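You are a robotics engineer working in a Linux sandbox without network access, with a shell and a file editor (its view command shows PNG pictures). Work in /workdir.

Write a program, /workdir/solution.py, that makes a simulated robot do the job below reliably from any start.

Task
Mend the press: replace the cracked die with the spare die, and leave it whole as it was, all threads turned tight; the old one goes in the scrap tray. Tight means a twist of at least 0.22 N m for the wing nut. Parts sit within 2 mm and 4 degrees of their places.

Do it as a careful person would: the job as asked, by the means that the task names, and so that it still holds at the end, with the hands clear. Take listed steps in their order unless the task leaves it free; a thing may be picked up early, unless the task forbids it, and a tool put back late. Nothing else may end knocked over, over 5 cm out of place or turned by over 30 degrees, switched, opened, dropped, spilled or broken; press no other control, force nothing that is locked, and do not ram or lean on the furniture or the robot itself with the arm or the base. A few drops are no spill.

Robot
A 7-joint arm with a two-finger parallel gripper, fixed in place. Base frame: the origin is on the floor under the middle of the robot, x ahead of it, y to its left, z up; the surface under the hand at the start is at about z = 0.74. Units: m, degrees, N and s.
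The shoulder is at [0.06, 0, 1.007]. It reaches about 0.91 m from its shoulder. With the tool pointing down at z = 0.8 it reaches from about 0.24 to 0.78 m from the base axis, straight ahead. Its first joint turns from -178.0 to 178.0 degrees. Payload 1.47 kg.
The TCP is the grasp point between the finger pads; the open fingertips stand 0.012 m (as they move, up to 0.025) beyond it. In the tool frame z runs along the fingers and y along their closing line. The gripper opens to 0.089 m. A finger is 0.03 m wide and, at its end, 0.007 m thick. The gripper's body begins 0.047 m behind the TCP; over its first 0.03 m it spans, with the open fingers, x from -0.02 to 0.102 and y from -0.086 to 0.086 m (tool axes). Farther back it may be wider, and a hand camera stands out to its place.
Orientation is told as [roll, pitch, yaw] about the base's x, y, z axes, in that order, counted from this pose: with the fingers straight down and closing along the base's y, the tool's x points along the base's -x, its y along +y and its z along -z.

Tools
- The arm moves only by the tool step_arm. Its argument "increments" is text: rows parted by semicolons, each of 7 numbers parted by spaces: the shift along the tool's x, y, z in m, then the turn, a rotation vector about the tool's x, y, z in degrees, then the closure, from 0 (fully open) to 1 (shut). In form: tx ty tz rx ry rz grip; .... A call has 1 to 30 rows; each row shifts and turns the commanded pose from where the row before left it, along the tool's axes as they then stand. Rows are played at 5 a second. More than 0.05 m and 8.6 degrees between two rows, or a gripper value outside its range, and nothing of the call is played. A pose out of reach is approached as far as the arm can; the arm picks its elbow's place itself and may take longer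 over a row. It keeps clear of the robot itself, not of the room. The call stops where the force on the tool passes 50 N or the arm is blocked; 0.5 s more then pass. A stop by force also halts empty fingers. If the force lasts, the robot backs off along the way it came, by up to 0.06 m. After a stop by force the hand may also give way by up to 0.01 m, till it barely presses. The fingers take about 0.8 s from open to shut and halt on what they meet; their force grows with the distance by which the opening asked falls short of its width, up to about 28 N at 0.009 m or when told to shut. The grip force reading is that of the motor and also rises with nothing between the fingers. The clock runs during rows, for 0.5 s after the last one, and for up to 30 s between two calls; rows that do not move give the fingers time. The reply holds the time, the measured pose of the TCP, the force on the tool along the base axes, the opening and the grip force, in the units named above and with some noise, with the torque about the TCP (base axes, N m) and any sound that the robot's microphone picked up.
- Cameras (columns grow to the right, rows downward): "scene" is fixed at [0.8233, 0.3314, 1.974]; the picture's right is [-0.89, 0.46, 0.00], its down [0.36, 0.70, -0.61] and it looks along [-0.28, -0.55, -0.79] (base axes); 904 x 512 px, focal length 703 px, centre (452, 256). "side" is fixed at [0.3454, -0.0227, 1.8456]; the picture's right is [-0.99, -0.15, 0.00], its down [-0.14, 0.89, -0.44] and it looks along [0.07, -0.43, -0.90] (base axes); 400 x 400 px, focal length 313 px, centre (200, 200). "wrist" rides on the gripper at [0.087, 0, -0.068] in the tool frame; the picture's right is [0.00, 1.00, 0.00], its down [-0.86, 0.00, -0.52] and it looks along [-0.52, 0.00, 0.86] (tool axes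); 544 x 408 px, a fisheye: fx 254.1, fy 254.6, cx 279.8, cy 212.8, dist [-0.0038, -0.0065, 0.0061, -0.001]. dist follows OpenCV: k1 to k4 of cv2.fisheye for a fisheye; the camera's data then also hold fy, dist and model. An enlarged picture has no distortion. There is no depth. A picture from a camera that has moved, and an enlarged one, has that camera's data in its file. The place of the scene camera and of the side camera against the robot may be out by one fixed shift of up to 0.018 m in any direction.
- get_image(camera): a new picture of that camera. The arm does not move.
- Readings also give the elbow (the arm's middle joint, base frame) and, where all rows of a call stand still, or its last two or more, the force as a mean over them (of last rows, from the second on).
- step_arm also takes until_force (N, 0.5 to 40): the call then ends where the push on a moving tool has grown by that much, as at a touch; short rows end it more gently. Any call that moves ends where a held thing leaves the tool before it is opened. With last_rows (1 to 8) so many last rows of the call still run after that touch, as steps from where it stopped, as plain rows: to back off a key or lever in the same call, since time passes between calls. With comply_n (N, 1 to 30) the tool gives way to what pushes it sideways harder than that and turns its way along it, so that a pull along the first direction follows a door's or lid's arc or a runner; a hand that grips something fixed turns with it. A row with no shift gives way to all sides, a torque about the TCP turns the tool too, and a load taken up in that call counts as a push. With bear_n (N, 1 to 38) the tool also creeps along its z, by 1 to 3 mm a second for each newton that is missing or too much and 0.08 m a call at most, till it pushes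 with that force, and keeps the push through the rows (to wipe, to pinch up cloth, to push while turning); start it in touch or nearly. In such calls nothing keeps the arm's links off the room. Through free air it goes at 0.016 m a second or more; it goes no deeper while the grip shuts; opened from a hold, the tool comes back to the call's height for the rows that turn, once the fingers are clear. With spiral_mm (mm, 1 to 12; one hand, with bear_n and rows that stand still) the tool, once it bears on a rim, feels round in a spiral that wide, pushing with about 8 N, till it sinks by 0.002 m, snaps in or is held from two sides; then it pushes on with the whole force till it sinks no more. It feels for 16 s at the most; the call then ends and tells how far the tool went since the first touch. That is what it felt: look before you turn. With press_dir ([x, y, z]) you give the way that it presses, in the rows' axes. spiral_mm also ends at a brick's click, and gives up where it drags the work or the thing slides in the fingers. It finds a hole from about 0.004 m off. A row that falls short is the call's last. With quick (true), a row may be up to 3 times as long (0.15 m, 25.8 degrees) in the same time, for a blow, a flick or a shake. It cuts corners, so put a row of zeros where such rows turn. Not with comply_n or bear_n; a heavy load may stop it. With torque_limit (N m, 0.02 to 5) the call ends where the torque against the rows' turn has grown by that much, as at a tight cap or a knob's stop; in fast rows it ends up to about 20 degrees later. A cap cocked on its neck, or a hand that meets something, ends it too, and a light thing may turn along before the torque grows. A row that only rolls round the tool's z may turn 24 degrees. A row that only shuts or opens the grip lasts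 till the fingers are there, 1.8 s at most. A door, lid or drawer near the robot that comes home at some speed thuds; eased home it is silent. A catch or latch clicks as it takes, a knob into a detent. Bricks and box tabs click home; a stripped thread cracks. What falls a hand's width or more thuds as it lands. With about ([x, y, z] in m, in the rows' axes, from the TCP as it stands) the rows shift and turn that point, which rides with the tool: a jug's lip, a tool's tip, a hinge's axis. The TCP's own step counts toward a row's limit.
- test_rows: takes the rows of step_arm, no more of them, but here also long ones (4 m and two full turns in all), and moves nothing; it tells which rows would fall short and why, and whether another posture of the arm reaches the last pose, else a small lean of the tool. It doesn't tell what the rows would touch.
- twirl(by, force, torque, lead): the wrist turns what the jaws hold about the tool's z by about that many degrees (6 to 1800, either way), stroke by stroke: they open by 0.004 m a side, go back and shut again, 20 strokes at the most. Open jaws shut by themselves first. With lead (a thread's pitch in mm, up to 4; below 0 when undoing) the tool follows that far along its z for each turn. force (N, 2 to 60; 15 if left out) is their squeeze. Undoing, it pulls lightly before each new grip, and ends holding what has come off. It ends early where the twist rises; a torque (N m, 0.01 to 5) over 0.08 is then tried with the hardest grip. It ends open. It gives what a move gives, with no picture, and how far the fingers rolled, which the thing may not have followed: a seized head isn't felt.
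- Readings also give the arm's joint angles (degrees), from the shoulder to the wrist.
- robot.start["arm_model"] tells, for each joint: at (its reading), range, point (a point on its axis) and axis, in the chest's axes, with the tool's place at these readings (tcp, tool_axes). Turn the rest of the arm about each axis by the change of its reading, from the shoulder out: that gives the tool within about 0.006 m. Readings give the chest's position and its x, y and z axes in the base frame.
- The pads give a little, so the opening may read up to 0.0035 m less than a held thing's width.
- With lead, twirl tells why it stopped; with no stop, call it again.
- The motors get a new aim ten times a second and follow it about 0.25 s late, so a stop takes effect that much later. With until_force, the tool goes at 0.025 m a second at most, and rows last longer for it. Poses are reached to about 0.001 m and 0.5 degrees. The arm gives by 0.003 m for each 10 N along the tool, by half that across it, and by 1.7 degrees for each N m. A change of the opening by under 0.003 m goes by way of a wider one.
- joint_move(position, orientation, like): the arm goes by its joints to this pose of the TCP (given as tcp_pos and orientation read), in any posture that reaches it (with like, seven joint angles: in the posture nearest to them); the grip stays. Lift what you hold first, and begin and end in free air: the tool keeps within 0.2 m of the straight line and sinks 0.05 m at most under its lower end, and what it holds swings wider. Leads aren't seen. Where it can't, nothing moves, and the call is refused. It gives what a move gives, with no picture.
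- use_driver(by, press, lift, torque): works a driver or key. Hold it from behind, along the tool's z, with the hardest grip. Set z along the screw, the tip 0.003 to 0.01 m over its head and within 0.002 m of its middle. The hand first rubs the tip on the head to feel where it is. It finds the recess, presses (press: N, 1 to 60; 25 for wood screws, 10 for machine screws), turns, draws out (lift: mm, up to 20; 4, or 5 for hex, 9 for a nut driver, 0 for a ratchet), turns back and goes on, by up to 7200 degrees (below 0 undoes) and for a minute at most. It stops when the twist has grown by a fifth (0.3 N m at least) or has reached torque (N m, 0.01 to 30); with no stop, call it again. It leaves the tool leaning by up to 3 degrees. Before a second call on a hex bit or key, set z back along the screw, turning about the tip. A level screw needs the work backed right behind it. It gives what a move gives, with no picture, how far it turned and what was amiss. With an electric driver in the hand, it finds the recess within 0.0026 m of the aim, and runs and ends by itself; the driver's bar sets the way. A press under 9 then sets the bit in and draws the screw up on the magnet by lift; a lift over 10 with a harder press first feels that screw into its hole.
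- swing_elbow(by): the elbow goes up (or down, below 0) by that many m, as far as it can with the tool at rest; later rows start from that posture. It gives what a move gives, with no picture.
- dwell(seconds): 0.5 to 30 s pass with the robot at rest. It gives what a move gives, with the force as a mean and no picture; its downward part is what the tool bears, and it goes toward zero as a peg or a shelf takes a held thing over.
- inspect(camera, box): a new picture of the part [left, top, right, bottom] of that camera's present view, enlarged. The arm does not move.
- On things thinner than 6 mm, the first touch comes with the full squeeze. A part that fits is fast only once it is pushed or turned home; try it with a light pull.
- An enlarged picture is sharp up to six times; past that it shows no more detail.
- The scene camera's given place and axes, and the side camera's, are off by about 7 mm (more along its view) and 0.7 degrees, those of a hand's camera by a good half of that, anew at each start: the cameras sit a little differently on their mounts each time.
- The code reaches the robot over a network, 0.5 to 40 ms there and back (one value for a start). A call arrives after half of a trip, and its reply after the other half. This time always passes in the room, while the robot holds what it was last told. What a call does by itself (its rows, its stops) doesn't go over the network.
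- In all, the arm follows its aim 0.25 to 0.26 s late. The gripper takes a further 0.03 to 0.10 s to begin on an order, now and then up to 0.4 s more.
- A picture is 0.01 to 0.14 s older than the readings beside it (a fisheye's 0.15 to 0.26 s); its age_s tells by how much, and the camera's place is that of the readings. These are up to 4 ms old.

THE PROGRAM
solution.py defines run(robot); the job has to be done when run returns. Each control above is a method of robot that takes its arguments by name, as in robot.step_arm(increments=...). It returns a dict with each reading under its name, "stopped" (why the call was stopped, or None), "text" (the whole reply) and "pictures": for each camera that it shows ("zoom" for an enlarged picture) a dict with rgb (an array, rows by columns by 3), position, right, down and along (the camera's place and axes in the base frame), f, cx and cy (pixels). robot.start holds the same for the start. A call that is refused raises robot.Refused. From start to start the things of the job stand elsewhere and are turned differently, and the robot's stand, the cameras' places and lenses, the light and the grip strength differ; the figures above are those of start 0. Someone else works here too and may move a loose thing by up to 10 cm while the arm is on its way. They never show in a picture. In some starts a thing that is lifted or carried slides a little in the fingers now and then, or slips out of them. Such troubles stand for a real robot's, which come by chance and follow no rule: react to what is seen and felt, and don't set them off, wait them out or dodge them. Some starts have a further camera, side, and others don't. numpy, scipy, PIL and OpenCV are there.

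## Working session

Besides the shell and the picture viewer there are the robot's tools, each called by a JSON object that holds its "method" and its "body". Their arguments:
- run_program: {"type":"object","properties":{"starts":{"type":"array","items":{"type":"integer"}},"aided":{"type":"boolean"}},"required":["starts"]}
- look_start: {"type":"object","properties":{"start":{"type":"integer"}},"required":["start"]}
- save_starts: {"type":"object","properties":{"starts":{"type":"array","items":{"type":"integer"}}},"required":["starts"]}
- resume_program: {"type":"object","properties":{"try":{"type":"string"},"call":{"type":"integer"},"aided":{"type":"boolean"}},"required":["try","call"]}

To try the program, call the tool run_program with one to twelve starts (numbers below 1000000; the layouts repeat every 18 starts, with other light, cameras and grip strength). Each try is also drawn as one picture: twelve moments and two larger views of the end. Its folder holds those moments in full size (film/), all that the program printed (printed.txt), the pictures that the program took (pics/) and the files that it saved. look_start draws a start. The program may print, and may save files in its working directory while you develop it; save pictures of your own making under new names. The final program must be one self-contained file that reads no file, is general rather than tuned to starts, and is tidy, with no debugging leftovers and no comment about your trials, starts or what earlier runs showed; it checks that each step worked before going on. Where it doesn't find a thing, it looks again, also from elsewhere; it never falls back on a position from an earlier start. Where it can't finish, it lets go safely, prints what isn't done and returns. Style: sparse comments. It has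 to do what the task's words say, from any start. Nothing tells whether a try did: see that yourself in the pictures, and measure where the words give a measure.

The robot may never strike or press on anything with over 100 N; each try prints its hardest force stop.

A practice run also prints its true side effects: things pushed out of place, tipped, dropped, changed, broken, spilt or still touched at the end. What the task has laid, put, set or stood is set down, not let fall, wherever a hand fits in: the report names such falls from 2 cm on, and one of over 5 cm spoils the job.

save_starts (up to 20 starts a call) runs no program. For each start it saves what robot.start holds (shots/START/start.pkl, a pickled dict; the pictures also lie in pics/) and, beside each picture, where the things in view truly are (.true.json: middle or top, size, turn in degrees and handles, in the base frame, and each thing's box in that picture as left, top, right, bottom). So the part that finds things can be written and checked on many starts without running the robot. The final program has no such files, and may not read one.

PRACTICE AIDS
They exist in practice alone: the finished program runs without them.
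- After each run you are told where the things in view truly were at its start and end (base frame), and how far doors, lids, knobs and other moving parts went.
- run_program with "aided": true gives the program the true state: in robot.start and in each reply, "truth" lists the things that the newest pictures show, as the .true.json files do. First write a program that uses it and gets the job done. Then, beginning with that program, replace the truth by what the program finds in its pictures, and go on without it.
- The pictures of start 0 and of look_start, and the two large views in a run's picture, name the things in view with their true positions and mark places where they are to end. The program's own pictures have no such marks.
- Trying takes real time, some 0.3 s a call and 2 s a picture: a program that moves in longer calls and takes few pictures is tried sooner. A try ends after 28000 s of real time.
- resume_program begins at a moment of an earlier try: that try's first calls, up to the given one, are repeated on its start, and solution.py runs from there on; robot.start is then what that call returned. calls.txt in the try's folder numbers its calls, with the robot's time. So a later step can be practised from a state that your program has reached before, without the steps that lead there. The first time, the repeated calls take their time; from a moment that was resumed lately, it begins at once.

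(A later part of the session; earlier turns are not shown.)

View /workdir/runs/044_start300/film.png

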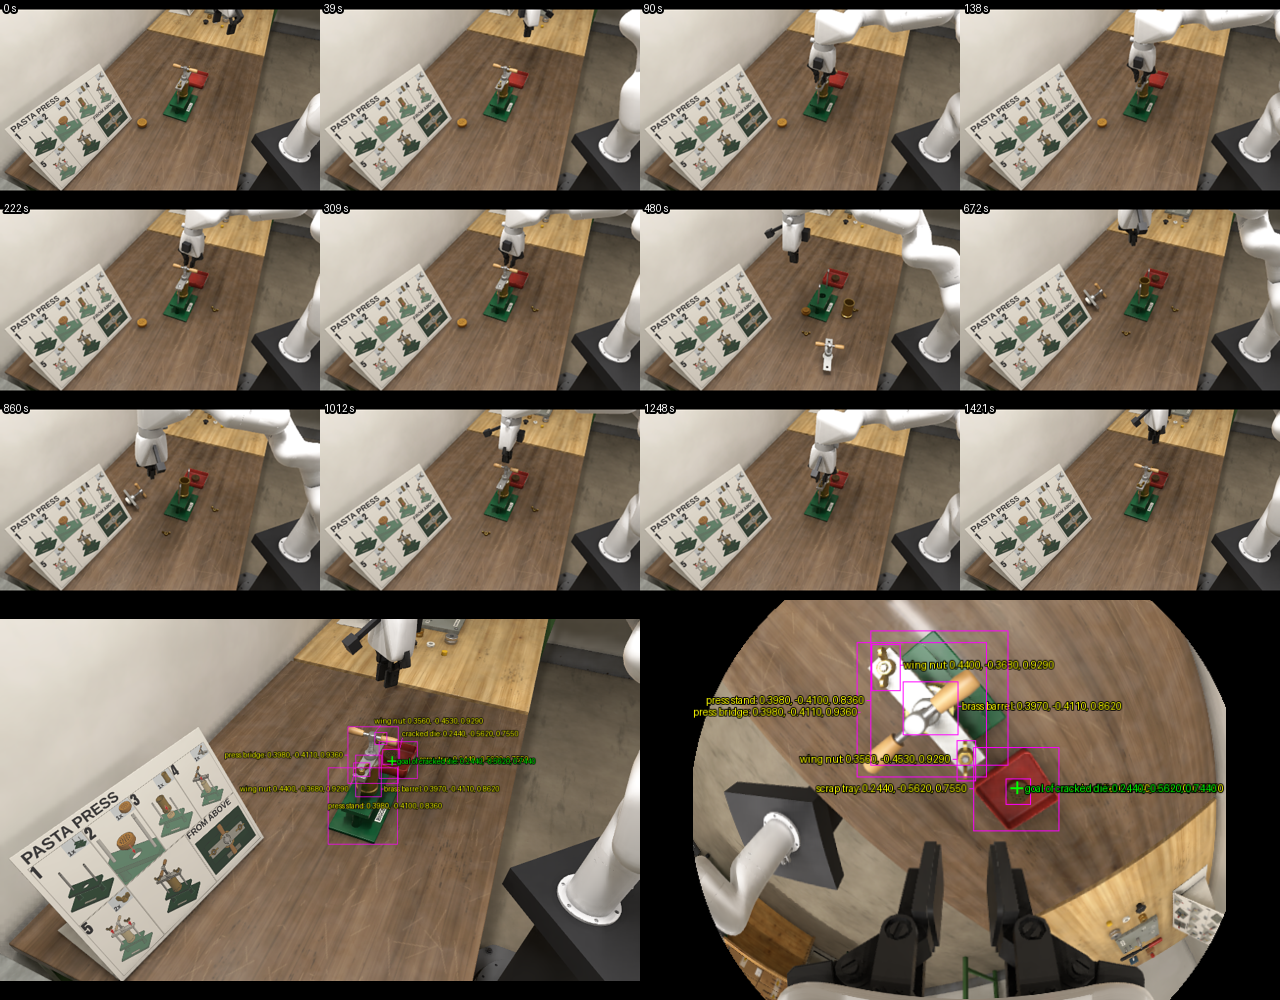

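View /tmp/ends.png

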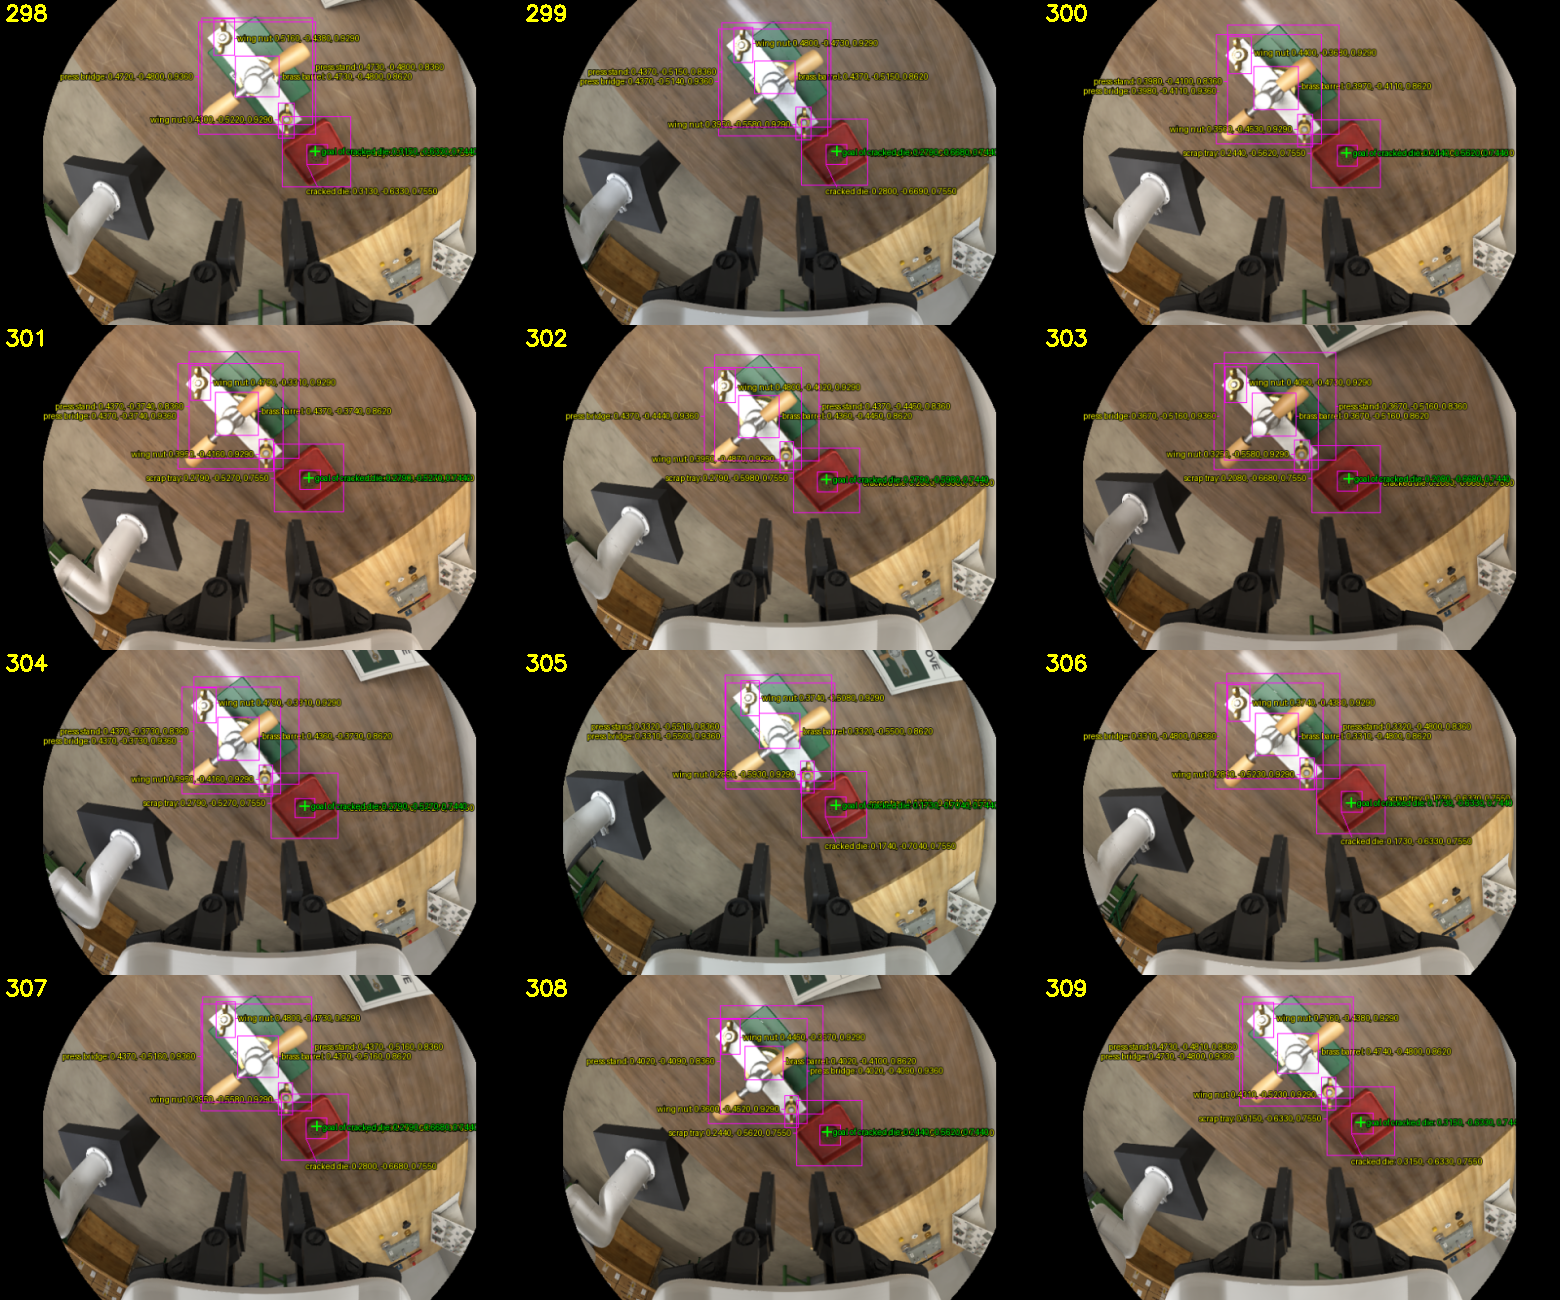

